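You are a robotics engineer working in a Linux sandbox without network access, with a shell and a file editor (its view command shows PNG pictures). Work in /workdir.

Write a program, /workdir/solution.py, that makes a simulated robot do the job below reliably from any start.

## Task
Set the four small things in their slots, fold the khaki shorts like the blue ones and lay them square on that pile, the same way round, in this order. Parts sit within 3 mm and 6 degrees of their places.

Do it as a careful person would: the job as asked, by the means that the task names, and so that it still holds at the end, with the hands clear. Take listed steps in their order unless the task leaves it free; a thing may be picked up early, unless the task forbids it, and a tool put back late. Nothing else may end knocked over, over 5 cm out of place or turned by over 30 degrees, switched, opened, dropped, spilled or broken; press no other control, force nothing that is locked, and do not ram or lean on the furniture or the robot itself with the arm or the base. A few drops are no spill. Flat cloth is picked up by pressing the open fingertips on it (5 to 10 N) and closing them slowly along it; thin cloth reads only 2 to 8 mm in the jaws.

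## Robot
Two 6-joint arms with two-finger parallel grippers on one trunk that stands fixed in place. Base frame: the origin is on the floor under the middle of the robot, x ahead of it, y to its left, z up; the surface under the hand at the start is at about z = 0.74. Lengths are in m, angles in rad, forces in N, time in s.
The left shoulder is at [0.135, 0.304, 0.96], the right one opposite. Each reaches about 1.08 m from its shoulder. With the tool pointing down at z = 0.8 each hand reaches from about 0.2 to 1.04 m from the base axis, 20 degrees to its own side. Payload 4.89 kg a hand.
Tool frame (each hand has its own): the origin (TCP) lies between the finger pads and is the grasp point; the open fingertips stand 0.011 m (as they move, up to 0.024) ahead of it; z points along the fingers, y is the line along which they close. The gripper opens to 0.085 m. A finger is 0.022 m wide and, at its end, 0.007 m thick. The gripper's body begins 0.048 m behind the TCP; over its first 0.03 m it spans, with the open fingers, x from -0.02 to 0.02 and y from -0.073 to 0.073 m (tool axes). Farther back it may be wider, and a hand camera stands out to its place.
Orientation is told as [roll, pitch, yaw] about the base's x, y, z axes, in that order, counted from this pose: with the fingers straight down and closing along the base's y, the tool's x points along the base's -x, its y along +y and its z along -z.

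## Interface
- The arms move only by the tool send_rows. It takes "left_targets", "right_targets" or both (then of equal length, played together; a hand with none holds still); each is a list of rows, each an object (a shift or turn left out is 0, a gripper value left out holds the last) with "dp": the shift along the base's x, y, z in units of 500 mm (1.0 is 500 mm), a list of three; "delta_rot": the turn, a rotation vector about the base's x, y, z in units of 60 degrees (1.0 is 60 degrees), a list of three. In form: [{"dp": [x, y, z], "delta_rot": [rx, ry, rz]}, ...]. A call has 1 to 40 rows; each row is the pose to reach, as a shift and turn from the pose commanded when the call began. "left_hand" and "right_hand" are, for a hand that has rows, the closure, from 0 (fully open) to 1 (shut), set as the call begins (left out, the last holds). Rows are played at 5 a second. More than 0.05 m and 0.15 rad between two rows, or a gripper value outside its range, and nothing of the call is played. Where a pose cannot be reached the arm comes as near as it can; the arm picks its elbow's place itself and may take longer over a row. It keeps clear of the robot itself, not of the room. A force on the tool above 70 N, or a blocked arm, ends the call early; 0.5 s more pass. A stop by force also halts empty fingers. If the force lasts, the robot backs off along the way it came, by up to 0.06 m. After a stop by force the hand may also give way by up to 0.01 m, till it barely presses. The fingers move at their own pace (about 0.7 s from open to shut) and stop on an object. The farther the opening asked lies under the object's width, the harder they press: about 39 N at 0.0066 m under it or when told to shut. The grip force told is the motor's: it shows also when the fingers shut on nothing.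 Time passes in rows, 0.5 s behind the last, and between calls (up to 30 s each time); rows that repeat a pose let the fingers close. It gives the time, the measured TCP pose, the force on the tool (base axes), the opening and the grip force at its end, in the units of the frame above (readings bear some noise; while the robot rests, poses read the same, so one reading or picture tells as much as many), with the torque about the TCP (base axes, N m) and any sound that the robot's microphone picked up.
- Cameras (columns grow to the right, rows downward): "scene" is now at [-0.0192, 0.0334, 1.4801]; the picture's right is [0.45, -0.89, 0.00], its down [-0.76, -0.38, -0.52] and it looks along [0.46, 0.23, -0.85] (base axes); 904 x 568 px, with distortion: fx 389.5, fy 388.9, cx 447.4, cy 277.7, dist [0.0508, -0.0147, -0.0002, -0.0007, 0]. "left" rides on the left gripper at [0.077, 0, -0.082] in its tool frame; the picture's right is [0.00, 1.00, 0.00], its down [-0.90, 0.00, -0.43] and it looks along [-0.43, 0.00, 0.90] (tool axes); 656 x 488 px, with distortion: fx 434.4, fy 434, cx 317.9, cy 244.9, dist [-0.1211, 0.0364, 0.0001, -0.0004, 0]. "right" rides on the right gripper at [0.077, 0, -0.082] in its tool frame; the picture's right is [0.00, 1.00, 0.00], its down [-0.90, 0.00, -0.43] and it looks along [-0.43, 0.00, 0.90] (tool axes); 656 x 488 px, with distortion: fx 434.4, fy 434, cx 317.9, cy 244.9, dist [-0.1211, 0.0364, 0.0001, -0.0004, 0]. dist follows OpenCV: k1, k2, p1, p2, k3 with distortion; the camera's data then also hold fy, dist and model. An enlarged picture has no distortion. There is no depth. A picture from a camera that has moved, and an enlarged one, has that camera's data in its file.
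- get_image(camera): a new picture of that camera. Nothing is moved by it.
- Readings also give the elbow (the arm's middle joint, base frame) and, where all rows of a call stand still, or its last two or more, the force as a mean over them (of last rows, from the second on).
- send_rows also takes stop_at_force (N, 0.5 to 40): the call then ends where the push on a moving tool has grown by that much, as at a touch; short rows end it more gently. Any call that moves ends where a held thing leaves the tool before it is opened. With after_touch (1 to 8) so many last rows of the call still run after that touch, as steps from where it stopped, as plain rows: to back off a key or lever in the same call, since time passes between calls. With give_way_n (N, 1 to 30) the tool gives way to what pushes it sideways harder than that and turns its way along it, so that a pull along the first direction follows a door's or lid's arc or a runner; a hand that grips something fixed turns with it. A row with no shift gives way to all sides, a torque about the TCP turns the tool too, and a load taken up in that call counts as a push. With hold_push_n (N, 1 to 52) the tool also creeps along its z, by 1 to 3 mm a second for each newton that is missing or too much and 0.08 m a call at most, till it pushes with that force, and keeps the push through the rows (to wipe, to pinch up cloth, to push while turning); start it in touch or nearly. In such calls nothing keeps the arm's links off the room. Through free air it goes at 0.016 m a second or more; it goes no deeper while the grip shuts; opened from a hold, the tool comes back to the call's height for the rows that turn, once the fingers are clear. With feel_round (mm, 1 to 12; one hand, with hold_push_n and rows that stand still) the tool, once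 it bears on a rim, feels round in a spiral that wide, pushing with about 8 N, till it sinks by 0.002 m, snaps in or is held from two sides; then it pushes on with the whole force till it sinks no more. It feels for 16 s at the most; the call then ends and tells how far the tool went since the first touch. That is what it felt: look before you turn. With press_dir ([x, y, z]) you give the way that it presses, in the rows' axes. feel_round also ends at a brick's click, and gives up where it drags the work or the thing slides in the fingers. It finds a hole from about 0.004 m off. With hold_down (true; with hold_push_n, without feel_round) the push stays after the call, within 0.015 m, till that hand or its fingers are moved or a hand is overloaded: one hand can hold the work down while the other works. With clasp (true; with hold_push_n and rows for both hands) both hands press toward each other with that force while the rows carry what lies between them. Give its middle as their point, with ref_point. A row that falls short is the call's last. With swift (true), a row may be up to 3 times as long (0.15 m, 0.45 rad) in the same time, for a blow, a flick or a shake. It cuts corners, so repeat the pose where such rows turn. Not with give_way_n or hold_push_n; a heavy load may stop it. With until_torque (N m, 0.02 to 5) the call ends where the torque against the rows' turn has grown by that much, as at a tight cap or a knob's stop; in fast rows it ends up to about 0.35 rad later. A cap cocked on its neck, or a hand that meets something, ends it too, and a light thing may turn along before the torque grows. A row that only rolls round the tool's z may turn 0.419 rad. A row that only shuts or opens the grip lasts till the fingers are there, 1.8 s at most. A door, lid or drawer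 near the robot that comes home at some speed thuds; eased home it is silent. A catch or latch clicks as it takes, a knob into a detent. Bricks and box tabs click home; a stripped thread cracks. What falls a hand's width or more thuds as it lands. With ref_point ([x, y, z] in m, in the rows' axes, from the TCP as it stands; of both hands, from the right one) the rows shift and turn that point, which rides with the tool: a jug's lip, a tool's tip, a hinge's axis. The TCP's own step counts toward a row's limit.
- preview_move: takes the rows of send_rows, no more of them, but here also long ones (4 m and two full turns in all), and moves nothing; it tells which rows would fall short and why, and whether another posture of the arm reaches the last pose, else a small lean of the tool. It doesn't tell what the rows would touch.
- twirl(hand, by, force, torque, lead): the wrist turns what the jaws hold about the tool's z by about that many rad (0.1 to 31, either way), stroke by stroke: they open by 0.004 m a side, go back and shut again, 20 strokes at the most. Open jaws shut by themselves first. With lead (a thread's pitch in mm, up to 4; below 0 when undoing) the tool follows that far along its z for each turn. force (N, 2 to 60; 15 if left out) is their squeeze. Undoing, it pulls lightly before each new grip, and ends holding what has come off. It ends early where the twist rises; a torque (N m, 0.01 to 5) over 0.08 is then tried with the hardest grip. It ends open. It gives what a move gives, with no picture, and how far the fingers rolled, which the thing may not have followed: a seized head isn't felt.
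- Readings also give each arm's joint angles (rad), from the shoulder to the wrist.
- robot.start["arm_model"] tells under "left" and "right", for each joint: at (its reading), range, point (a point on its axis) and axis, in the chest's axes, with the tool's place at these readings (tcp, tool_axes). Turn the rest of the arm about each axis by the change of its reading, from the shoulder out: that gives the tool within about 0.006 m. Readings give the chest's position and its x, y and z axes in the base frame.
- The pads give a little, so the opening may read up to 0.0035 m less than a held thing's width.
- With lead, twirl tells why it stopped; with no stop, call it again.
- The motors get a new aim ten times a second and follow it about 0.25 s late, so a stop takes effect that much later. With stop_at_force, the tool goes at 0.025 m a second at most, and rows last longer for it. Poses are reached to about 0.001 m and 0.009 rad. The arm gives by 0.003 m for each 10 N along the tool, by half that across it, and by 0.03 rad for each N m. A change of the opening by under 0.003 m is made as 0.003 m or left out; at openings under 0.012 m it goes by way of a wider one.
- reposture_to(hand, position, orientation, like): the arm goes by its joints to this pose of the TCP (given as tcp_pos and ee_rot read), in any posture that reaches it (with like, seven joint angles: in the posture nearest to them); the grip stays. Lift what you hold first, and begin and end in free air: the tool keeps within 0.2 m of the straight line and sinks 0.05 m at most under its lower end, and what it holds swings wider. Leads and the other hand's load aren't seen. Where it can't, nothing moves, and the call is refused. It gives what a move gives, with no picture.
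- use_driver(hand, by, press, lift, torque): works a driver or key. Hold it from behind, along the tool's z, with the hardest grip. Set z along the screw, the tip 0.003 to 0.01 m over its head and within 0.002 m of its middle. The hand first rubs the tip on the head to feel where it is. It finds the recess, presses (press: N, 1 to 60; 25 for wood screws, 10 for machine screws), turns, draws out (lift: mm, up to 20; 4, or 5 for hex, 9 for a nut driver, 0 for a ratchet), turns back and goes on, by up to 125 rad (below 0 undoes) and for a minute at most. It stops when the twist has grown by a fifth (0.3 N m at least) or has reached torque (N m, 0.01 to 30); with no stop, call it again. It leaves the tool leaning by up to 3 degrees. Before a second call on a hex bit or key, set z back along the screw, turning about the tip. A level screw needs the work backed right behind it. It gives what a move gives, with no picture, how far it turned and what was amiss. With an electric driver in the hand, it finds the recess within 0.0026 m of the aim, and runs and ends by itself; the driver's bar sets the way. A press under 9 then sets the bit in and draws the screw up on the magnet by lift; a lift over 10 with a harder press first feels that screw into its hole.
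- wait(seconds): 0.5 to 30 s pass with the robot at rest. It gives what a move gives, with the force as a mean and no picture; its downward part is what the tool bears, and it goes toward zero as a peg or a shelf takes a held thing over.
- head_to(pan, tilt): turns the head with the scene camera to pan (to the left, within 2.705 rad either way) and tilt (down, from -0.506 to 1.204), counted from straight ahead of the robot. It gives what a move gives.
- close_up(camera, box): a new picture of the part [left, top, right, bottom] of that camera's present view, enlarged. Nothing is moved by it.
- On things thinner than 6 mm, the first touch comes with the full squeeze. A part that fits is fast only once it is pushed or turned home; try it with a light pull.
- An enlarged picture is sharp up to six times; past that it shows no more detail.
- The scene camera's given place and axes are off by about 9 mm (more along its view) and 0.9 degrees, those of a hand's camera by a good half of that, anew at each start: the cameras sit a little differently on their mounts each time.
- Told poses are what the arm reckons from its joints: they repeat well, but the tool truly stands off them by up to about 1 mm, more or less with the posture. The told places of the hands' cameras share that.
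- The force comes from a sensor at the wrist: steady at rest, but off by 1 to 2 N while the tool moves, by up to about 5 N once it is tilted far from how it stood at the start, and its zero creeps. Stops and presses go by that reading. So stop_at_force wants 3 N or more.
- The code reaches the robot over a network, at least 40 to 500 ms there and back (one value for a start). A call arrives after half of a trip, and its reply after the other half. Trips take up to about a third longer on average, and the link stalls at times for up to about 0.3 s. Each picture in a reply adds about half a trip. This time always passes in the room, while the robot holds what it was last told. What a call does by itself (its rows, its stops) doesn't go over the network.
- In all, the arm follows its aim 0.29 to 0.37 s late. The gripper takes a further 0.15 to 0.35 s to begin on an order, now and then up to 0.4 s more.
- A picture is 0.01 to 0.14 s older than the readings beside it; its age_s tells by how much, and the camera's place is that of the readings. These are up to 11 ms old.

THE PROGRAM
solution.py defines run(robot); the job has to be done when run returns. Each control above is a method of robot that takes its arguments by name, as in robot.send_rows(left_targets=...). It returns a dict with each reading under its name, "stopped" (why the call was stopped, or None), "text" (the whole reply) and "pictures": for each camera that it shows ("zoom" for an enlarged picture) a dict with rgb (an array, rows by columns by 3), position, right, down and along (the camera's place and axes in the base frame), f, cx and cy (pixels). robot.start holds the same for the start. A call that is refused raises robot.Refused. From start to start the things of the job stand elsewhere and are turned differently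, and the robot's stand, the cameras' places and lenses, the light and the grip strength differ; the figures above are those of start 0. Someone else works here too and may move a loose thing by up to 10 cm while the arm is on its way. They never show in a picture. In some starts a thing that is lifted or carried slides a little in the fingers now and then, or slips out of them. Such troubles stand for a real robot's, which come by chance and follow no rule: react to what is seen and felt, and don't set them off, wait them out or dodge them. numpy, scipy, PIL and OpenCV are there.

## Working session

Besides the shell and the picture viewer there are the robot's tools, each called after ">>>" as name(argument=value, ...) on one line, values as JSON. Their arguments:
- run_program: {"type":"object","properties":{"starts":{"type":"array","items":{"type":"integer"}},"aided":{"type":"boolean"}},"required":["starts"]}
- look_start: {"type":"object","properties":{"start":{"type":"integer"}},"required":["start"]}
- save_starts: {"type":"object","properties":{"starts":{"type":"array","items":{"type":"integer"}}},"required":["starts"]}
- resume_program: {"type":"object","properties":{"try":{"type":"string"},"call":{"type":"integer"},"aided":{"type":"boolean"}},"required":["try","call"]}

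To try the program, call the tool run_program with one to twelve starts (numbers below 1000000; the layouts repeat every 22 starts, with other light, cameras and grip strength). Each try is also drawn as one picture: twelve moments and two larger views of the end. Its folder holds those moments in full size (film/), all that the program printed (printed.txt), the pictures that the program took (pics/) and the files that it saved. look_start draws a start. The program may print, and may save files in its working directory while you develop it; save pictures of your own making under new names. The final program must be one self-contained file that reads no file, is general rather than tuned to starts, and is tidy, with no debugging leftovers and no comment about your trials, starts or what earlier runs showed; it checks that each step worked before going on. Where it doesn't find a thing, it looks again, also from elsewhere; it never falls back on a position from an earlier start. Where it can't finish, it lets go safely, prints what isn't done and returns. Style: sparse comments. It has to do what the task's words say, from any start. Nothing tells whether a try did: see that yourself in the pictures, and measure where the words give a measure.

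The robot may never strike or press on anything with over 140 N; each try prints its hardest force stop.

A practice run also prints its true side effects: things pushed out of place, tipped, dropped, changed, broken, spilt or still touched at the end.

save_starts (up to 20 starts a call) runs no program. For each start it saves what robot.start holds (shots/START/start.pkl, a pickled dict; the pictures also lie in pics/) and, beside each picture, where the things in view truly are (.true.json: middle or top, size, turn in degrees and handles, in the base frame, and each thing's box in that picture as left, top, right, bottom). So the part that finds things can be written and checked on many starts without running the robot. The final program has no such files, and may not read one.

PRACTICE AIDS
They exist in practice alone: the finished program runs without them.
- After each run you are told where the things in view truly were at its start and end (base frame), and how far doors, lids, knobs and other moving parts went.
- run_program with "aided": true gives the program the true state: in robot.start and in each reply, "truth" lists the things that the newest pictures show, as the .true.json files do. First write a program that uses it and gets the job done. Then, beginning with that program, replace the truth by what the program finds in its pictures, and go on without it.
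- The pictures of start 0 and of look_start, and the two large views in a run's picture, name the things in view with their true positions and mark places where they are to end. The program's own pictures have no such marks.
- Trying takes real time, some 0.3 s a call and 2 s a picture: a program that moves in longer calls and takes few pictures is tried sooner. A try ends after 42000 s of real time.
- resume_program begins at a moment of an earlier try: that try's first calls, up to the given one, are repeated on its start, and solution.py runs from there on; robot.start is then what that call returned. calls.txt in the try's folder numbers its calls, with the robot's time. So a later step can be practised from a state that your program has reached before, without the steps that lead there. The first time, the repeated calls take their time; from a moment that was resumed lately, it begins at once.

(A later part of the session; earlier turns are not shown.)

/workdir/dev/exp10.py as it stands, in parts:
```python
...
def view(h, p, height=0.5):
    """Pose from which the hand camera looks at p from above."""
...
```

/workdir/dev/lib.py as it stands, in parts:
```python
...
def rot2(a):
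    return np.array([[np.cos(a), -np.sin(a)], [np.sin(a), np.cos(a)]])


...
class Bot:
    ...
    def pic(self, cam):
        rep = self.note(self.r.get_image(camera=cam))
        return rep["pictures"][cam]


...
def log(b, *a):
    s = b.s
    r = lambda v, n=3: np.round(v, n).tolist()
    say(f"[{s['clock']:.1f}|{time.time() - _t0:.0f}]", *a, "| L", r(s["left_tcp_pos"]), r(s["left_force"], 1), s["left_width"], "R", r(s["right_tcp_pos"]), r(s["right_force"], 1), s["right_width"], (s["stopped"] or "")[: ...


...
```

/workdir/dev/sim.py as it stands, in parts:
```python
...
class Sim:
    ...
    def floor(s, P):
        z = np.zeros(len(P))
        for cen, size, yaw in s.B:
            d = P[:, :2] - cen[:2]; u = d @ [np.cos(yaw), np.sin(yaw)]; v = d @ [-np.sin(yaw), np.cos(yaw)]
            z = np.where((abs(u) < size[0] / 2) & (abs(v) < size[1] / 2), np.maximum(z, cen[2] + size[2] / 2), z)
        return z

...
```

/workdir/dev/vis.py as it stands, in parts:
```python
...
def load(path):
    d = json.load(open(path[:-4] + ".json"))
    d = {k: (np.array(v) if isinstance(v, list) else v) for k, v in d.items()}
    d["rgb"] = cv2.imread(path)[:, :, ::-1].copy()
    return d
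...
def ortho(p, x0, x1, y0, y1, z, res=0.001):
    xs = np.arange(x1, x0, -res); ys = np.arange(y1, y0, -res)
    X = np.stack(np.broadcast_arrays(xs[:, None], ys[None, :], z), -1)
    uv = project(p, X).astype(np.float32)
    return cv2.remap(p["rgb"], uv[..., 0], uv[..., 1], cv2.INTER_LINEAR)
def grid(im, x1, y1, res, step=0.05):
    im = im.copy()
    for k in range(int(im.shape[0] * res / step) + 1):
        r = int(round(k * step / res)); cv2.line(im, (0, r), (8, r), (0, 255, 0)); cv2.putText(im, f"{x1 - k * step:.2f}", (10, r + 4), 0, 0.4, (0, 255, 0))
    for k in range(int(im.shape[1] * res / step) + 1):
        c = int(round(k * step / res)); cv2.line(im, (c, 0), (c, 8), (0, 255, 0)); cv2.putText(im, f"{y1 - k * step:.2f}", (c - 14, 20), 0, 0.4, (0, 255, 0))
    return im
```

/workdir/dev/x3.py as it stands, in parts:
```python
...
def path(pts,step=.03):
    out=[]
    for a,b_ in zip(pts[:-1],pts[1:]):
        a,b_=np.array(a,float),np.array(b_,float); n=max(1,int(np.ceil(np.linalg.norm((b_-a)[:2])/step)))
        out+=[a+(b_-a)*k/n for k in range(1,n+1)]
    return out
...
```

View /workdir/pics/m.png

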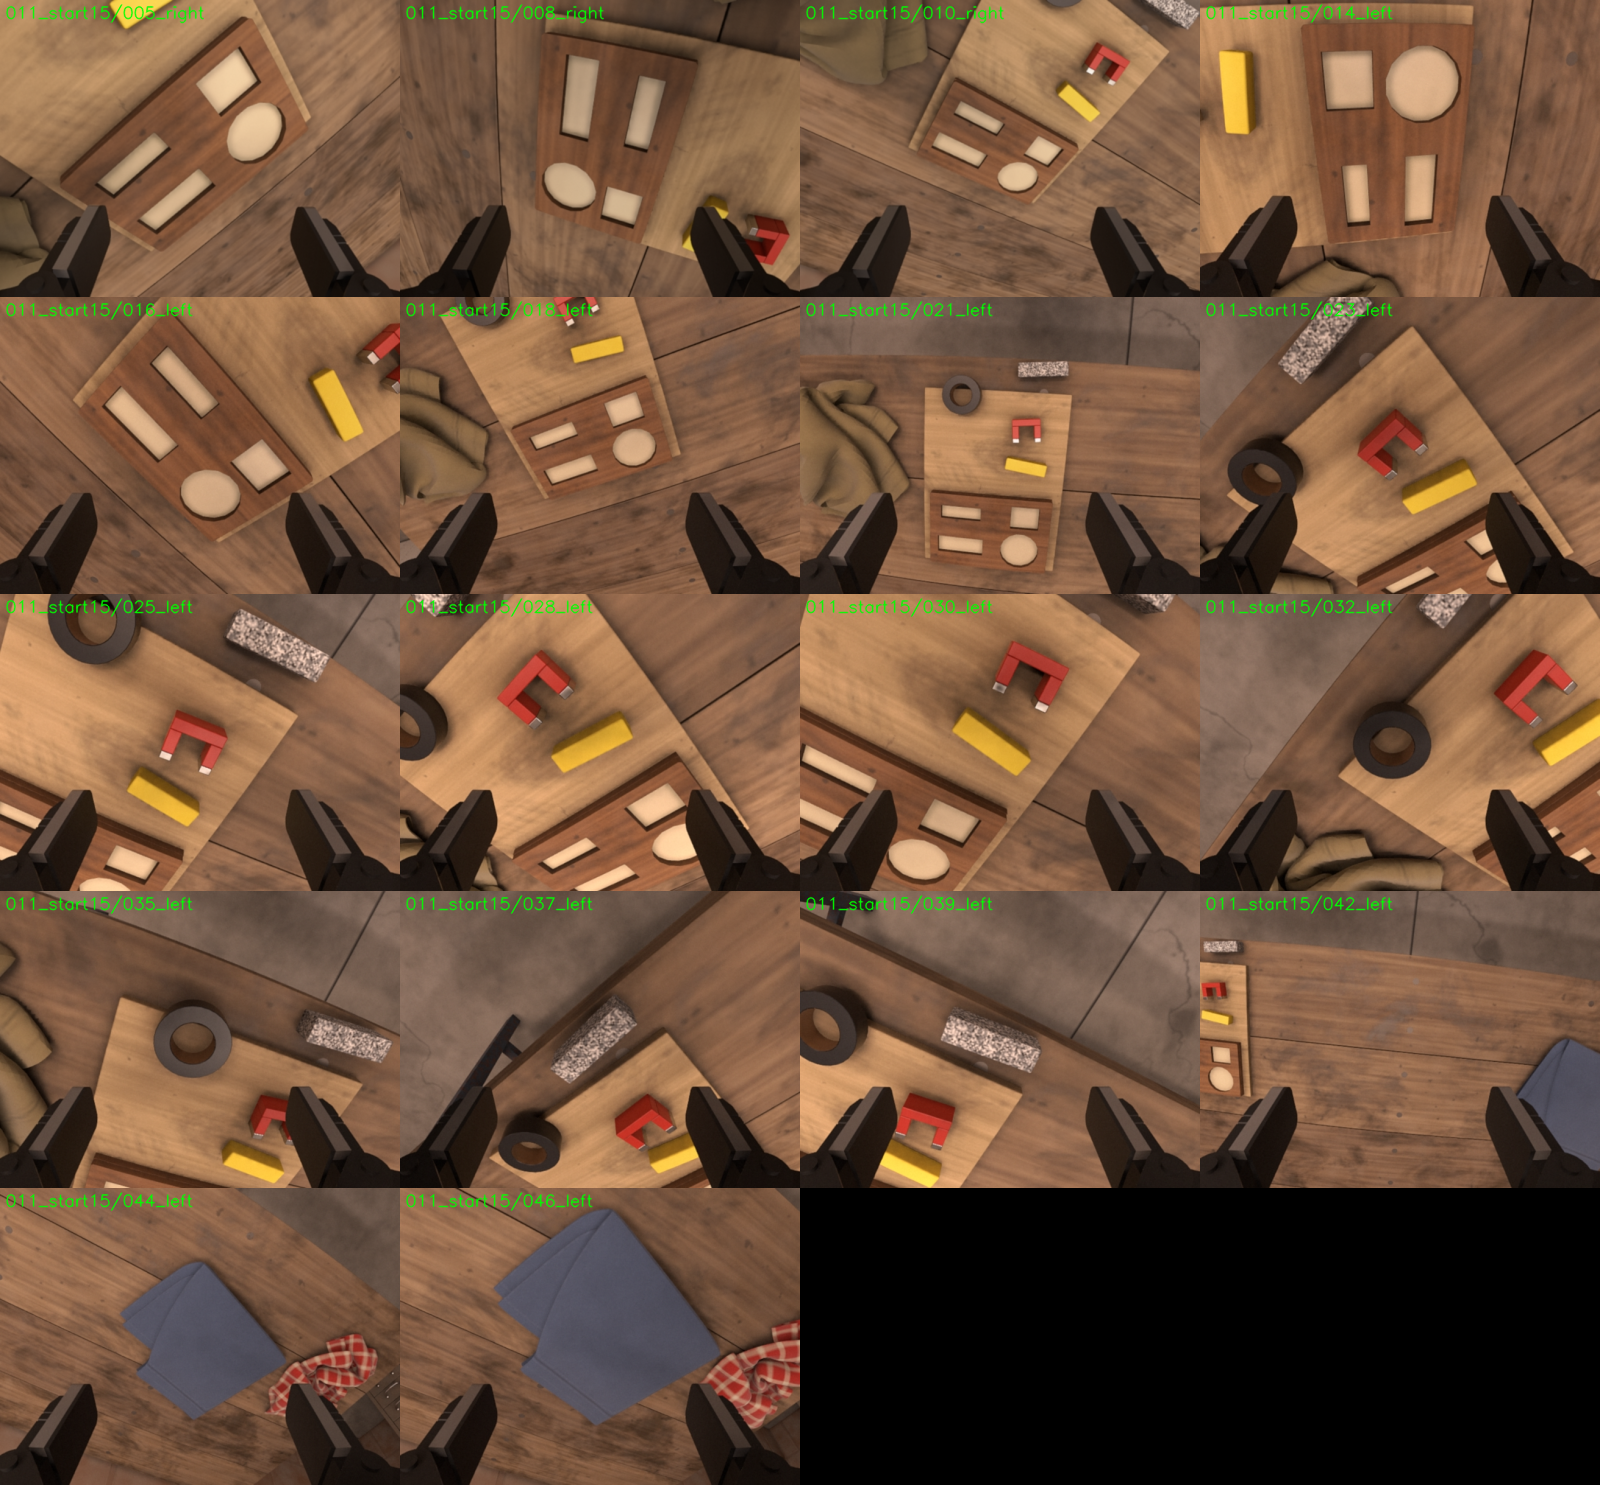

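```bash
cd /workdir
cat > dev/data.py <<'E'
import json, glob, os, numpy as np
from vis import load
S11 = [0, 2, 4, 5, 8, 9, 13, 14, 15, 16, 17, 18]
def shots(s, run="011"):
    d = f"/workdir/runs/{run}_start{s}"; O = json.load(open(d + "/out.json"))
    F = [f for f in sorted(glob.glob(d + "/pics/*.png")) if not os.path.basename(f).startswith("000")]
    out = {}; T = {}
    for o, f in zip(O, F):
        assert f.endswith(o["cam"] + ".png"); p = load(f); p["file"] = f; p["o"] = o
        out[o["cam"][0] + "_" + o["tag"]] = p
        for t in o["truth"]: T.setdefault(t["name"], t)
    return out, T
E
python3 - <<'E'
import sys; sys.path.insert(0,'/workdir/dev')
from data import *; from vis import *; from sim import BOARD
ims=[]
for s in (0,17):
    P,T=shots(s); bx,by=BOARD[s]
    im=ortho(P['l_cal2'],bx+.078-.08,bx+.078+.08,by-.12,by+.12,.767,.0004); ims.append(grid(im,.08,.12,.0004,.02))
    im=ortho(P['l_cal1'],bx+.078-.08,bx+.078+.08,by-.12,by+.12,.767,.0004); ims.append(grid(im,.08,.12,.0004,.02))
cv2.imwrite('/workdir/pics/m.png',np.vstack([np.hstack(ims[:2]),np.hstack(ims[2:])])[...,::-1])
E
```

```text
(no output)
```

View /workdir/pics/m.png

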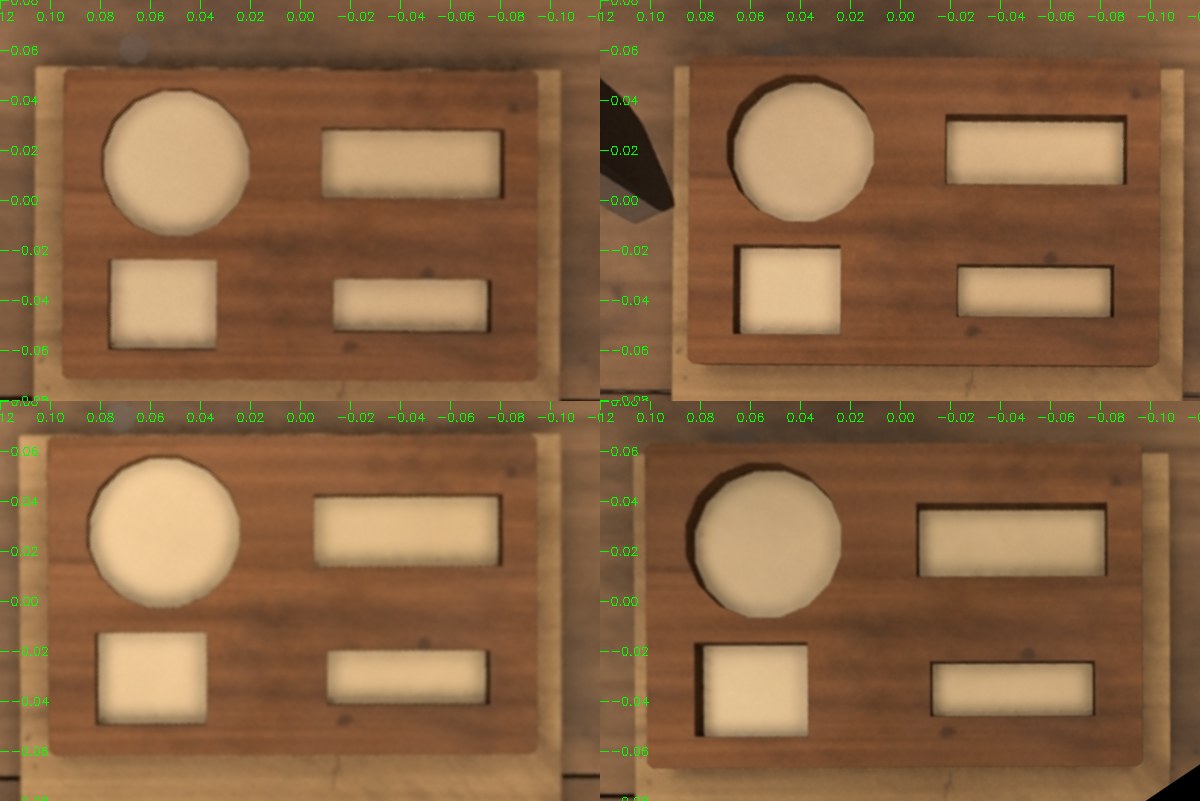

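```bash
cd /workdir; cat > dev/per.py <<'E'
import numpy as np
import cv2
from scipy.optimize import least_squares
from scipy.spatial.transform import Rotation as Rot
from lib import rot2, unit, rotvec, blend

TABLE, BOARD, RIM, FLOOR = 0.74, 0.752, 0.767, 0.759
# name: size of the part, middle of its slot in the caddy's frame
PARTS = {"magnet": ((0.04, 0.033, 0.02), (-0.0315, 0.055)), "tape": ((0.056, 0.056, 0.019), (0.0255, 0.05)),
         "stone": ((0.07, 0.025, 0.02), (0.0255, -0.0445)), "chalk": ((0.06, 0.018, 0.018), (-0.0315, -0.0445))}
PLAY = 0.002


def turn(v):
    return Rot.from_rotvec(v).as_matrix()


def spin(a):
    return turn([0, 0, a])


class View:
    """A picture with its camera; mount is the camera's own error (shift, rotation vector)."""

    def __init__(self, pic, mount=np.zeros(6)):
        self.rgb = np.ascontiguousarray(pic["rgb"])
        self.K = np.array([[pic["f"], 0, pic["cx"]], [0, pic.get("fy", pic["f"]), pic["cy"]], [0, 0, 1.0]])
        self.dist = np.array(pic.get("dist", np.zeros(5)), float)
        self.told = np.array(pic["position"], float), Rot.from_matrix(np.c_[pic["right"], pic["down"], pic["along"]]).as_matrix()
        self.seat(mount)

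    def seat(self, mount):
        self.pos, self.R = self.told[0] + self.told[1] @ mount[:3], self.told[1] @ turn(mount[3:])
        return self

    def project(self, X):
        V = (np.asarray(X, float) - self.pos) @ self.R
        xy = V[..., :2] / np.maximum(V[..., 2:], 1e-3)
        r2 = np.minimum((xy ** 2).sum(-1, keepdims=True), 2.5)
        return xy * (1 + self.dist[0] * r2 + self.dist[1] * r2 ** 2) * self.K.diagonal()[:2] + self.K[:2, 2]

    def sights(self, px):
        xy = cv2.undistortPoints(np.asarray(px, float).reshape(-1, 1, 2), self.K, self.dist)[:, 0]
        d = np.c_[xy, np.ones(len(xy))]
        return d / np.linalg.norm(d, axis=1, keepdims=True)

    def rays(self, px):
        return self.sights(px) @ self.R.T

    def plane(self, px, z):
        d = self.rays(px)
        return self.pos + d * ((z - self.pos[2]) / d[:, 2])[:, None]

    def sample(self, X, image=None):
        uv = self.project(X).astype(np.float32)
        return cv2.remap(self.rgb if image is None else image, uv[..., 0], uv[..., 1], cv2.INTER_LINEAR)


def grid(centre, half, z, res, yaw=0.0):
    """Points of a level patch, indexed along its x and y."""
    xs, ys = (np.arange(-round(h / res), round(h / res) + 1) * res for h in half)
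    xy = np.stack(np.meshgrid(xs, ys, indexing="ij"), -1) @ rot2(yaw).T + centre[:2]
    return np.dstack([xy, np.full(xy.shape[:2], z)])


def box_distance(P, half):
    q = np.abs(P) - half
    return np.linalg.norm(np.maximum(q, 0), axis=-1) + np.minimum(q.max(-1), 0)


def slot_distance(name, xy):
    (length, width, _), middle = PARTS[name]
    if name == "tape":
        return np.linalg.norm(xy - middle, axis=-1) - length / 2 - PLAY
    return box_distance(xy - middle, np.array([width, length]) / 2 + PLAY)


def grey(rgb):
    return rgb.astype(np.float32) @ np.float32([0.2, 0.5, 0.3])


def find_caddy(view, centre, half, yaws, res):
    """Best match of the caddy's pattern of slots: (x, y, yaw) and its score."""
    X = grid(centre, half, RIM - 0.003, res)
    top = np.log(grey(view.sample(X)) + 20)
    best = None, 0
    for yaw in yaws:
        xy = grid([0, 0], (0.1, 0.1), 0, res, -yaw)[..., :2]
        pattern = np.clip(0.5 - np.min([slot_distance(n, xy) for n in PARTS], 0) / res / 2, 0, 1).astype(np.float32)
        inside = (box_distance(xy, [0.06, 0.092]) < 0).astype(np.float32)
        pattern = (pattern - pattern[inside > 0].mean()) * inside
        dot, s1, s2 = (cv2.filter2D(a, -1, k) for a, k in ((top, pattern), (top, inside), (top ** 2, inside)))
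        score = dot / np.sqrt((pattern ** 2).sum() * (np.maximum(s2 - s1 ** 2 / inside.sum(), 0) + 0.003 * inside.sum()))
        at = np.unravel_index(score.argmax(), score.shape)
        if score[at] > best[1]:
            best = np.array([*X[at][:2], yaw]), score[at]
    return best


def slot_edges(view, caddy, names=PARTS):
    """Sight lines along the outline of each slot's pale floor."""
    X = grid(caddy, (0.062, 0.095), RIM - 0.003, 0.0004, caddy[2])
    top = grey(view.sample(X))
    xy = (X[..., :2] - caddy[:2]) @ rot2(caddy[2])
    out = {}
    for name in names:
        d = slot_distance(name, xy)
        pale, dark = np.median(top[(d < -0.003) & (d > -0.007)]), np.median(top[(d > 0.003) & (d < 0.007)])
        if pale < 1.2 * dark or top[abs(d) < 0.003].min() == 0:
            continue
        loops = cv2.findContours(((top > (pale + dark) / 2) & (d < 0.006)).astype(np.uint8), cv2.RETR_EXTERNAL, cv2.CHAIN_APPROX_NONE)[0]
        j, i = max(loops, key=cv2.contourArea)[::6, 0].T
        out[name] = view.sights(view.project(X[i, j]))
    return out


def slot_misfit(view, edges, caddy):
    out = []
    for name, sights in edges.items():
        d = sights @ view.R.T
        xy = [(view.pos[:2] + d[:, :2] * (z - view.pos[2]) / d[:, 2:] - caddy[:2]) @ rot2(caddy[2]) for z in (RIM, FLOOR)]
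        out.append(slot_distance(name, np.array(xy)).max(0))
    return np.concatenate(out)
E
cat > dev/c1.py <<'E'
from data import *; import per; from per import *; from sim import BOARD as BD; import time
ALL=[]
for s in S11:
    P,T=shots(s); t0=time.time()
    c,sc=find_caddy(View(P['s_survey']),[.7,.1],(.55,.6),np.arange(-3.14,3.14,.12),.003); t1=time.time()-t0
    o=[]
    for h in 'lr':
        VS=[]
        for k in range(3):
            v=View(P[f'{h}_cal{k}']); q,sq=find_caddy(v,c,(.13,.15),c[2]+np.arange(-.12,.13,.02),.001); VS.append((v,slot_edges(v,q))); o.append((round(float(sq),2),len(VS[-1][1])))
        ALL.append((s,h,VS,q))
    print(s,np.round(c-[BD[s][0]+.078,BD[s][1],0],3),round(sc,2),round(t1,1),o)
import pickle; pickle.dump(ALL,open('/tmp/cal.pkl','wb'))
E
cd dev; python3 c1.py
```

```text
0 [ 0.02  -0.011 -0.02 ] 0.85 1.5 [(0.78, 4), (0.8, 4), (0.88, 4), (0.71, 4), (0.77, 4), (0.86, 4)]
2 [-0.007 -0.006 -0.02 ] 0.85 1.4 [(0.85, 4), (0.84, 4), (0.9, 4), (0.82, 4), (0.82, 4), (0.89, 4)]
4 [ 0.04  -0.006 -0.02 ] 0.83 1.5 [(0.69, 4), (0.72, 4), (0.78, 4), (0.77, 4), (0.82, 4), (0.8, 4)]
5 [-0.003  0.005 -0.02 ] 0.82 1.6 [(0.63, 4), (0.65, 4), (0.73, 4), (0.75, 4), (0.79, 4), (0.8, 4)]
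8 [ 0.006  0.011 -0.02 ] 0.84 1.5 [(0.8, 4), (0.79, 4), (0.86, 4), (0.69, 4), (0.76, 4), (0.86, 4)]
9 [-0.001 -0.012 -0.02 ] 0.82 1.5 [(0.84, 4), (0.83, 4), (0.88, 4), (0.69, 4), (0.73, 4), (0.83, 4)]
13 [-0.019 -0.009 -0.02 ] 0.86 1.5 [(0.78, 4), (0.79, 4), (0.86, 4), (0.81, 4), (0.83, 4), (0.89, 4)]
14 [-0.023 -0.001 -0.02 ] 0.77 1.5 [(0.86, 4), (0.84, 4), (0.92, 4), (0.78, 4), (0.81, 4), (0.86, 4)]
15 [-0.013 -0.01  -0.02 ] 0.75 1.5 [(0.83, 4), (0.82, 4), (0.85, 4), (0.74, 4), (0.77, 4), (0.8, 4)]
16 [ 0.009  0.002 -0.02 ] 0.75 1.6 [(0.8, 4), (0.8, 4), (0.84, 4), (0.8, 4), (0.83, 4), (0.81, 4)]
17 [-0.005 -0.013 -0.02 ] 0.8 1.6 [(0.85, 4), (0.84, 4), (0.9, 4), (0.75, 4), (0.79, 4), (0.86, 4)]
18 [-0.035  0.    -0.02 ] 0.73 1.5 [(0.83, 4), (0.82, 4), (0.9, 4), (0.69, 4), (0.74, 4), (0.87, 4)]
```

```bash
cd /workdir/dev; cat > c2.py <<'E'
from data import *; import per, pickle; from per import *; from sim import BOARD as BD
from scipy.sparse import lil_matrix
ALL=pickle.load(open('/tmp/cal.pkl','rb')); N=list(PARTS); P0=dict(PARTS)
def geo(g):
    for i,n in enumerate(N):
        s=P0[n][0]; PARTS[n]=((s[0]+g[8+2*i],s[1]+g[9+2*i],s[2]),(P0[n][1][0]+g[2*i],P0[n][1][1]+g[2*i+1]))
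    per.FLOOR=.759+g[16]
def blocks(x):
    geo(x[:17]); out=[]
    for k,(s,h,VS,q) in enumerate(ALL):
        p=x[17+9*k:26+9*k]
        out.append(np.concatenate([slot_misfit(v.seat(p[:6]),e,p[6:]) for v,e in VS]+[p[:3]*.1,p[3:6]*.05]+([(p[6:8]-[BD[s][0]+.078,BD[s][1]])*.3] if s!=4 else [])))
    return out
x0=np.r_[np.zeros(17),np.concatenate([np.r_[np.zeros(6),q] for s,h,VS,q in ALL])]
B=blocks(x0); S=lil_matrix((sum(map(len,B)),len(x0)),dtype=int); i=0
for k,b in enumerate(B): S[i:i+len(b),:17]=1; S[i:i+len(b),17+9*k:26+9*k]=1; i+=len(b)
r=least_squares(lambda x:np.concatenate(blocks(x))*1e3,x0,jac_sparsity=S,x_scale='jac',loss='soft_l1',f_scale=.4,max_nfev=40)
B=blocks(r.x); print({n:(np.round(a,4).tolist(),np.round(b,4).tolist()) for n,(a,b) in PARTS.items()},per.FLOOR)
for k,(s,h,VS,q) in enumerate(ALL):
    p=r.x[17+9*k:26+9*k]; print(s,h,np.round(p[:3]*1e3,1),np.round(np.degrees(p[3:6]),2),np.round((p[6:]-[BD[s][0]+.078,BD[s][1],0])*1e3,1),round(np.std(B[k][:-8])*1e3,2))
E
time python3 c2.py
```

```text
{'magnet': ([0.0376, 0.0306, 0.02], [-0.0315, 0.0548]), 'tape': ([0.0539, 0.056, 0.019], [0.0253, 0.0497]), 'stone': ([0.0673, 0.0225, 0.02], [0.0253, -0.045]), 'chalk': ([0.0575, 0.0154, 0.018], [-0.0315, -0.045])} 0.7618784160058081
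0 l [6.4 7.7 0.1] [ 0.01 -0.03 -0.24] [ 0.  -0.4 -0.6] 0.45
0 r [ 0.5  1.2 -6.9] [ 0.31  0.25 -0.15] [ 0.6 -0.3 -0.3] 0.36
2 l [-1.5 -0.7  8.5] [-0.34  0.07  0.29] [ 0.6 -1.2 -9.6] 0.55
2 r [ 4.1 -1.9  4.9] [-0.13  0.02 -0.59] [0.9 0.  4.8] 0.45
4 l [ -2.9   3.9 -12.2] [ 0.4   0.28 -0.27] [-0.9  0.4  1.2] 0.32
4 r [-0.1 -2.9  9.1] [-0.15 -0.8   0.34] [-0.2  0.6 -2.8] 0.38
5 l [ -6.6   4.3 -18.6] [ 0.66  0.45 -0.31] [-0.1  1.5  6.9] 0.29
5 r [ 3.   2.2 -0.8] [-0.31  0.01  0.14] [-0.9  0.4 -1.4] 0.37
8 l [ 1.7 -1.8 -2.3] [ 0.55 -0.04 -0.4 ] [ 0.3 -0.   1.9] 0.45
8 r [-3.3  3.9 -8.1] [ 0.51 -0.13 -0.09] [-0.4 -0.   2.8] 0.31
9 l [-3.1  2.6  2.8] [ 0.21  0.01 -0.36] [ 0.4 -0.8 -6.6] 0.47
9 r [ 3.3  1.1 -8.3] [ 0.18  0.16 -0.36] [ 0.1  0.1 11.8] 0.31
13 l [ 6.6  0.3 -4.9] [-0.15  0.02  1.35] [ -0.9  -0.6 -18.1] 0.4
13 r [ 0.2 -1.   0.9] [ 0.05  0.39 -1.22] [-0.  -0.4 27.4] 0.35
14 l [ 0.1 -0.8  7.9] [ 0.48 -0.43 -0.44] [-0.3  0.5  2.2] 0.41
14 r [ 4.7 -2.2  1.1] [-0.73  0.17  0.18] [-0.2 -0.1  4.1] 0.32
15 l [1.5 3.3 1.3] [ 0.44 -0.13 -0.3 ] [-0.8 -0.2  6.2] 0.36
15 r [-3.7 -2.8 -3.8] [-0.06  0.05 -0.49] [-0.3 -0.5 -1.8] 0.29
16 l [1.1 0.6 1.5] [ 0.1   0.16 -0.27] [1.2 0.6 1.9] 0.35
16 r [ 1.   2.3 11.2] [ 0.03  0.5  -0.18] [-1.6  0.2  1.3] 0.29
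17 l [-1.6  3.8  9.1] [ 0.63 -0.29  0.85] [ 0.7  0.6 -9.9] 0.5
17 r [-6.6  1.2 -2.6] [ 0.75  0.13 -1.12] [-0.2  0.4 17.5] 0.39
18 l [1.6 0.9 1. ] [ 0.09 -0.42 -0.05] [ -0.5  -0.1 -10.4] 0.41
18 r [-1.   5.9 -9.3] [-0.17 -0.49 -0.24] [0.5 0.7 4.9] 0.29
real	0m16.176s
user	0m20.482s
sys	0m0.130s
```

```bash
cd /workdir/dev; python3 - <<'E'
s=open('per.py').read()
a=s.index('def slot_edges'); b=s.index('def slot_misfit')
s=s[:a]+'''def slot_outline(name):
    """Points on a slot's rim, and the outward direction at each."""
    (length, width, _), middle = PARTS[name]
    if name == "tape":
        normals = np.array([rot2(a)[0] for a in np.arange(0, 2 * np.pi, 0.157)])
        return middle + normals * (length / 2 + PLAY), normals
    half = np.array([width, length]) / 2 + PLAY
    normals = np.repeat([[1, 0], [-1, 0], [0, 1], [0, -1]], 10, 0)
    along = np.tile(np.linspace(-1, 1, 10), 4)[:, None] * normals[:, ::-1]
    return middle + normals * half + along * (half - 0.005), normals


def slot_edges(view, caddy, names=PARTS):
    """Sight lines along the outline of each slot's pale floor."""
    steps = np.arange(-0.005, 0.0051, 0.0002)
    image = cv2.GaussianBlur(grey(view.rgb), (0, 0), 0.7)
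    out = {}
    for name in names:
        points, normals = slot_outline(name)
        place = lambda s: np.insert((points[:, None] + s[..., None] * normals[:, None]) @ rot2(caddy[2]).T + caddy[:2], 2, RIM - 0.002, -1)
        profile = view.sample(place(steps), image)
        drop = np.maximum(-np.gradient(profile, axis=1), 0)
        drop = np.maximum(drop - 0.5 * drop.max(1, keepdims=True), 0) + 1e-9
        edge = place((drop @ steps / drop.sum(1))[:, None])[:, 0]
        good = (profile[:, :5].mean(1) > 1.2 * profile[:, -5:].mean(1)) & (profile.min(1) > 0)
        if good.mean() > 0.5:
            out[name] = view.sights(view.project(edge[good]))
    return out


'''+s[b:]
s=s.replace('(-0.0315, 0.055)','(-0.0315, 0.055)').replace('-0.0445','-0.045').replace('PLAY = 0.002','PLAY = 0.0015').replace('0.767, 0.759','0.767, 0.761')
open('per.py','w').write(s)
E
sed -i 's/FLOOR=.759/FLOOR=.761/' c2.py; python3 c1.py | cut -c1-200 | tail -3; python3 c2.py
```

```text
16 [ 0.009  0.002 -0.02 ] 0.76 1.5 [(0.84, 4), (0.83, 4), (0.87, 4), (0.81, 4), (0.84, 4), (0.84, 4)]
17 [-0.005 -0.013 -0.02 ] 0.82 1.4 [(0.87, 4), (0.86, 4), (0.92, 4), (0.78, 4), (0.82, 4), (0.89, 4)]
18 [-0.035  0.003 -0.02 ] 0.74 1.5 [(0.85, 4), (0.85, 4), (0.92, 4), (0.7, 4), (0.76, 4), (0.89, 4)]
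{'magnet': ([0.0397, 0.0327, 0.02], [-0.0318, 0.0549]), 'tape': ([0.056, 0.056, 0.019], [0.0251, 0.0499]), 'stone': ([0.0696, 0.0247, 0.02], [0.0251, -0.0449]), 'chalk': ([0.0597, 0.0177, 0.018], [-0.0318, -0.0449])} 0.7614807862541779
0 l [6.7 7.  1. ] [-0.07 -0.05  0.05] [-0.2 -0.4 -6.6] 0.15
0 r [ 0.5  0.4 -6.5] [ 0.17  0.26 -0.3 ] [ 0.6 -0.3  1.1] 0.17
2 l [-1.4 -1.4 10.1] [-0.43  0.1   0.29] [  0.3  -1.1 -11. ] 0.34
2 r [ 3.8 -2.6  5.4] [-0.22  0.06 -0.69] [ 0.9 -0.1  5.1] 0.13
4 l [ -2.9   3.6 -11.8] [ 0.42  0.28 -0.21] [-0.8  0.3 -1. ] 0.53
4 r [-0.2 -3.1  9.5] [-0.16 -0.77  0.07] [0.2 0.8 1.4] 0.14
5 l [ -6.8   3.9 -18.2] [ 0.62  0.49 -0.37] [0.2 1.4 7.4] 1.35
5 r [ 2.9  1.9 -0.6] [-0.32  0.05 -0.13] [-0.8  0.5  2.8] 0.15
8 l [ 1.9 -2.5 -1.7] [ 0.47 -0.02 -0.09] [ 0.3  0.1 -5.2] 0.14
8 r [-3.2  2.9 -7.5] [ 0.36 -0.13 -0.23] [-0.4 -0.1  4.1] 0.14
9 l [-2.9  1.9  3.6] [ 0.11  0.03 -0.28] [ 0.3 -0.8 -9.6] 0.12
9 r [ 3.4  0.4 -8.3] [ 0.08  0.15 -0.13] [0.2 0.  7.2] 0.35
13 l [ 6.4 -0.7 -4.1] [-0.28  0.11  0.31] [-0.9 -0.6 -0.9] 0.15
13 r [ 0.1 -1.7  1.3] [-0.06  0.41 -0.82] [-0.  -0.5 18.9] 0.12
14 l [-0.2 -1.9  9.2] [ 0.32 -0.33 -0.21] [-0.3  0.6 -3. ] 0.19
14 r [ 4.5 -2.6  1.4] [-0.73  0.21  0.08] [-0.2 -0.2  4.7] 0.11
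15 l [1.4 2.9 1.8] [ 0.45 -0.1  -0.19] [-0.6 -0.2  2.9] 0.12
15 r [-3.7 -3.2 -3.3] [-0.08  0.06 -0.59] [ 0.  -0.5 -0.8] 0.13
16 l [1.  0.4 1.5] [ 0.12  0.18 -0.15] [ 1.3  0.6 -1.6] 0.14
16 r [ 0.8  2.1 11.4] [ 0.02  0.54 -0.35] [-1.3  0.2  4.1] 0.11
17 l [-1.6  2.8 10.5] [ 0.47 -0.22  0.37] [ 0.6  0.7 -2.9] 0.17
17 r [-6.7  0.5 -2.3] [ 0.64  0.15 -0.81] [-0.2  0.3 11.3] 0.13
18 l [1.6 0.2 1.8] [ 0.   -0.36 -0.49] [-0.5 -0.  -4.2] 0.23
18 r [-1.   5.  -8.6] [-0.29 -0.49 -0.14] [0.5 0.6 1.7] 0.41
```

```bash
cd /workdir/dev; sed -i 's/(-0.0315, 0.055)/(-0.0318, 0.055)/; s/(0.0255, 0.05)/(0.0251, 0.05)/; s/(0.0255, -0.045)/(0.0251, -0.045)/; s/(-0.0315, -0.045)/(-0.0318, -0.045)/' per.py; cat >> per.py <<'E'


def calibrate(shots, caddy):
    """The camera's mount error and the caddy's place, from (view, slot edges) pairs."""
    def misfit(p):
        return 1000 * np.concatenate([slot_misfit(v.seat(p[:6]), e, p[6:]) for v, e in shots] + [0.1 * p[:3], 0.07 * p[3:6]])
    fit = least_squares(misfit, np.r_[np.zeros(6), caddy], x_scale=0.005, loss="soft_l1", f_scale=0.3, max_nfev=40)
    return fit.x[:6], fit.x[6:], np.median(abs(fit.fun)) / 1000
E
cat > c3.py <<'E'
from data import *; import per, pickle; from per import *; from sim import BOARD as BD
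ALL=pickle.load(open('/tmp/cal.pkl','rb')); M={}
for s,h,VS,q in ALL: M[s,h]=calibrate(VS,q)
pickle.dump(M,open('/workdir/dev/mounts.pkl','wb'))
def st(px):
    px=px.reshape(-1,3).astype(float)+2; a=np.log(px[:,0]/px[:,1]); b=np.log(px[:,2]/px[:,1]); return np.median(a),np.median(b),np.median(px[:,1])
for s in S11:
    P,T=shots(s); m,c,_=M[s,'l']; v=View(P['l_over'],m); bx,by=c[0]-.078,c[1]
    f=lambda v,p,z,h=.004: st(v.sample(grid(np.array(p),(h,h),z,.001)))
    w=f(v,[bx+.02,by+.19],.74,.03); o={'slot':f(v,c[:2]+[.025,.05],.761,.015),'cad':f(v,c[:2]+[0,.005],.767,.008),'brd':f(v,[bx+.005,by],.752,.006),'flr':f(v,[bx-.24,by],.74,.01)}
    for n,k in (('yellow chalk','cha'),('rubbing stone','sto')): o[k]=f(v,T[n]['centre'],T[n]['centre'][2]+.009)
    t=T['insulating tape']; o['tap']=f(v,np.array(t['centre'])+[.022,0,0],.77,.002)
    t=T['khaki work shorts']; vv=v if t['centre'][1]<by else View(P['l_mid'],m); o['kha']=f(vv,np.array(t['centre'])+[0,.06*(vv is v),0],.79,.03)
    print(s,'wood %.2f %.2f %3.0f'%w,*[f"| {k} {a-w[0]:+.2f} {b-w[1]:+.2f} {g/w[2]:.1f}" for k,(a,b,g) in o.items()])
E
python3 c3.py
```

```text
0 wood 0.29 -0.29  98 | slot -0.10 +0.01 1.8 | cad +0.15 -0.16 0.9 | brd -0.01 -0.11 1.4 | flr +0.01 -0.01 0.2 | cha -0.11 -0.69 2.1 | sto -0.14 +0.15 1.5 | tap -0.11 +0.16 0.9 | kha -0.05 -0.13 1.1
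2 wood 0.31 -0.30  91 | slot -0.10 +0.01 1.9 | cad +0.15 -0.15 0.9 | brd -0.01 -0.10 1.4 | flr +0.00 +0.03 0.2 | cha -0.06 -0.89 2.1 | sto -0.14 +0.16 1.4 | tap +0.01 +0.02 0.4 | kha -0.05 -0.12 1.2
4 wood 0.28 -0.26  32 | slot -0.10 -0.00 5.8 | cad +0.16 -0.17 2.8 | brd -0.01 -0.12 4.3 | flr -0.10 +0.10 2.4 | cha -0.08 -0.82 6.1 | sto -0.14 +0.15 4.4 | tap -0.13 +0.15 2.3 | kha -0.03 -0.15 2.9
5 wood 0.24 -0.26  88 | slot -0.08 -0.02 1.9 | cad +0.17 -0.17 0.9 | brd +0.01 -0.12 1.4 | flr -0.11 +0.11 0.7 | cha -0.05 -0.91 2.2 | sto -0.13 +0.14 1.6 | tap -0.12 +0.15 0.8 | kha -0.03 -0.15 1.2
8 wood 0.29 -0.31 108 | slot -0.11 +0.02 1.8 | cad +0.16 -0.15 0.9 | brd -0.01 -0.11 1.4 | flr -0.08 +0.12 0.2 | cha -0.17 -0.52 2.0 | sto -0.13 +0.14 1.3 | tap -0.11 +0.15 1.1 | kha -0.05 -0.14 1.1
9 wood 0.22 -0.25 111 | slot -0.10 +0.01 1.8 | cad +0.15 -0.15 0.9 | brd -0.01 -0.11 1.4 | flr -0.01 +0.03 0.2 | cha -0.10 -0.71 2.1 | sto -0.14 +0.15 1.4 | tap +0.01 -0.07 0.3 | kha -0.04 -0.15 0.8
13 wood 0.28 -0.29  96 | slot -0.10 +0.01 1.9 | cad +0.16 -0.17 0.9 | brd -0.00 -0.12 1.3 | flr +0.00 -0.02 0.2 | cha -0.07 -0.87 2.0 | sto -0.14 +0.15 1.4 | tap -0.13 +0.17 0.7 | kha -0.05 -0.13 1.1
14 wood 0.32 -0.34 112 | slot -0.10 +0.02 1.8 | cad +0.15 -0.16 0.9 | brd -0.00 -0.12 1.4 | flr -0.11 +0.13 0.7 | cha -0.19 -0.74 2.0 | sto -0.14 +0.15 1.4 | tap -0.11 +0.17 0.6 | kha -0.05 -0.13 1.1
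15 wood 0.30 -0.24  79 | slot -0.09 -0.02 2.3 | cad +0.17 -0.18 1.1 | brd +0.01 -0.13 1.6 | flr -0.09 +0.08 1.0 | cha -0.08 -0.79 2.5 | sto -0.13 +0.13 2.0 | tap -0.11 +0.14 0.9 | kha -0.03 -0.16 1.2
16 wood 0.26 -0.24 102 | slot -0.08 -0.01 1.9 | cad +0.17 -0.18 0.9 | brd +0.00 -0.14 1.4 | flr -0.10 +0.09 0.7 | cha -0.05 -0.94 2.0 | sto -0.14 +0.14 1.6 | tap -0.11 +0.14 1.0 | kha -0.02 -0.17 1.0
17 wood 0.27 -0.31  92 | slot -0.10 +0.01 1.8 | cad +0.16 -0.16 0.9 | brd +0.00 -0.12 1.3 | flr -0.11 +0.14 0.4 | cha -0.07 -0.85 2.1 | sto -0.14 +0.16 1.5 | tap -0.14 +0.18 0.8 | kha -0.04 -0.14 1.2
18 wood 0.22 -0.19 113 | slot -0.10 +0.01 1.8 | cad +0.15 -0.16 0.9 | brd -0.00 -0.12 1.4 | flr -0.15 +0.16 0.6 | cha -0.11 -0.68 2.0 | sto -0.13 +0.13 1.5 | tap -0.03 +0.04 0.4 | kha -0.05 -0.13 1.1
```

```bash
cd /workdir/dev; cat > c4.py <<'E'
from data import *; import per, pickle, sys; from per import *
M=pickle.load(open('mounts.pkl','rb'))
def tones(rgb,white,blur=1.0):
    L=np.log(cv2.GaussianBlur(rgb.astype(np.float32),(0,0),blur)+3)-np.log(white+3)
    a,b=L[...,0]-L[...,1],L[...,2]-L[...,1]
    return a+b,a-b,L[...,1]
rows=[]
for s in map(int,sys.argv[2:]):
    P,T=shots(s); m,c,_=M[s,'l']; v=View(P['l_cal2'],m)
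    white=np.median(v.sample(grid(c[:2]+[.025,.05],(.015,.015),.761,.001)).reshape(-1,3),0)
    r=[]
    for n in sys.argv[1].split(','):
        for k in (0,1):
            v=View(P[f'l_{n}{k}'],m); hue,sat,lum=tones(v.rgb,white); cut=lambda a:a[130:360,200:430]
            g=np.log(grey(v.rgb)+10); tex=np.sqrt(cv2.GaussianBlur((g-cv2.GaussianBlur(g,(0,0),2.5))**2,(0,0),2))
            ims=[cut(v.rgb),np.dstack([cut(np.clip(128-sat*500,0,255)).astype(np.uint8)]*3)]+([np.dstack([cut(np.clip(tex*1200,0,255)).astype(np.uint8)]*3)] if n=='stone' else [])
            r+=[cv2.resize(i,(160,160),interpolation=cv2.INTER_AREA) for i in ims]
    rows.append(np.hstack(r))
cv2.imwrite('/workdir/pics/m.png',np.vstack(rows)[...,::-1])
E
python3 c4.py stone,tape 0 2 4 8 9 15 17 18
```

```text
(no output)
```

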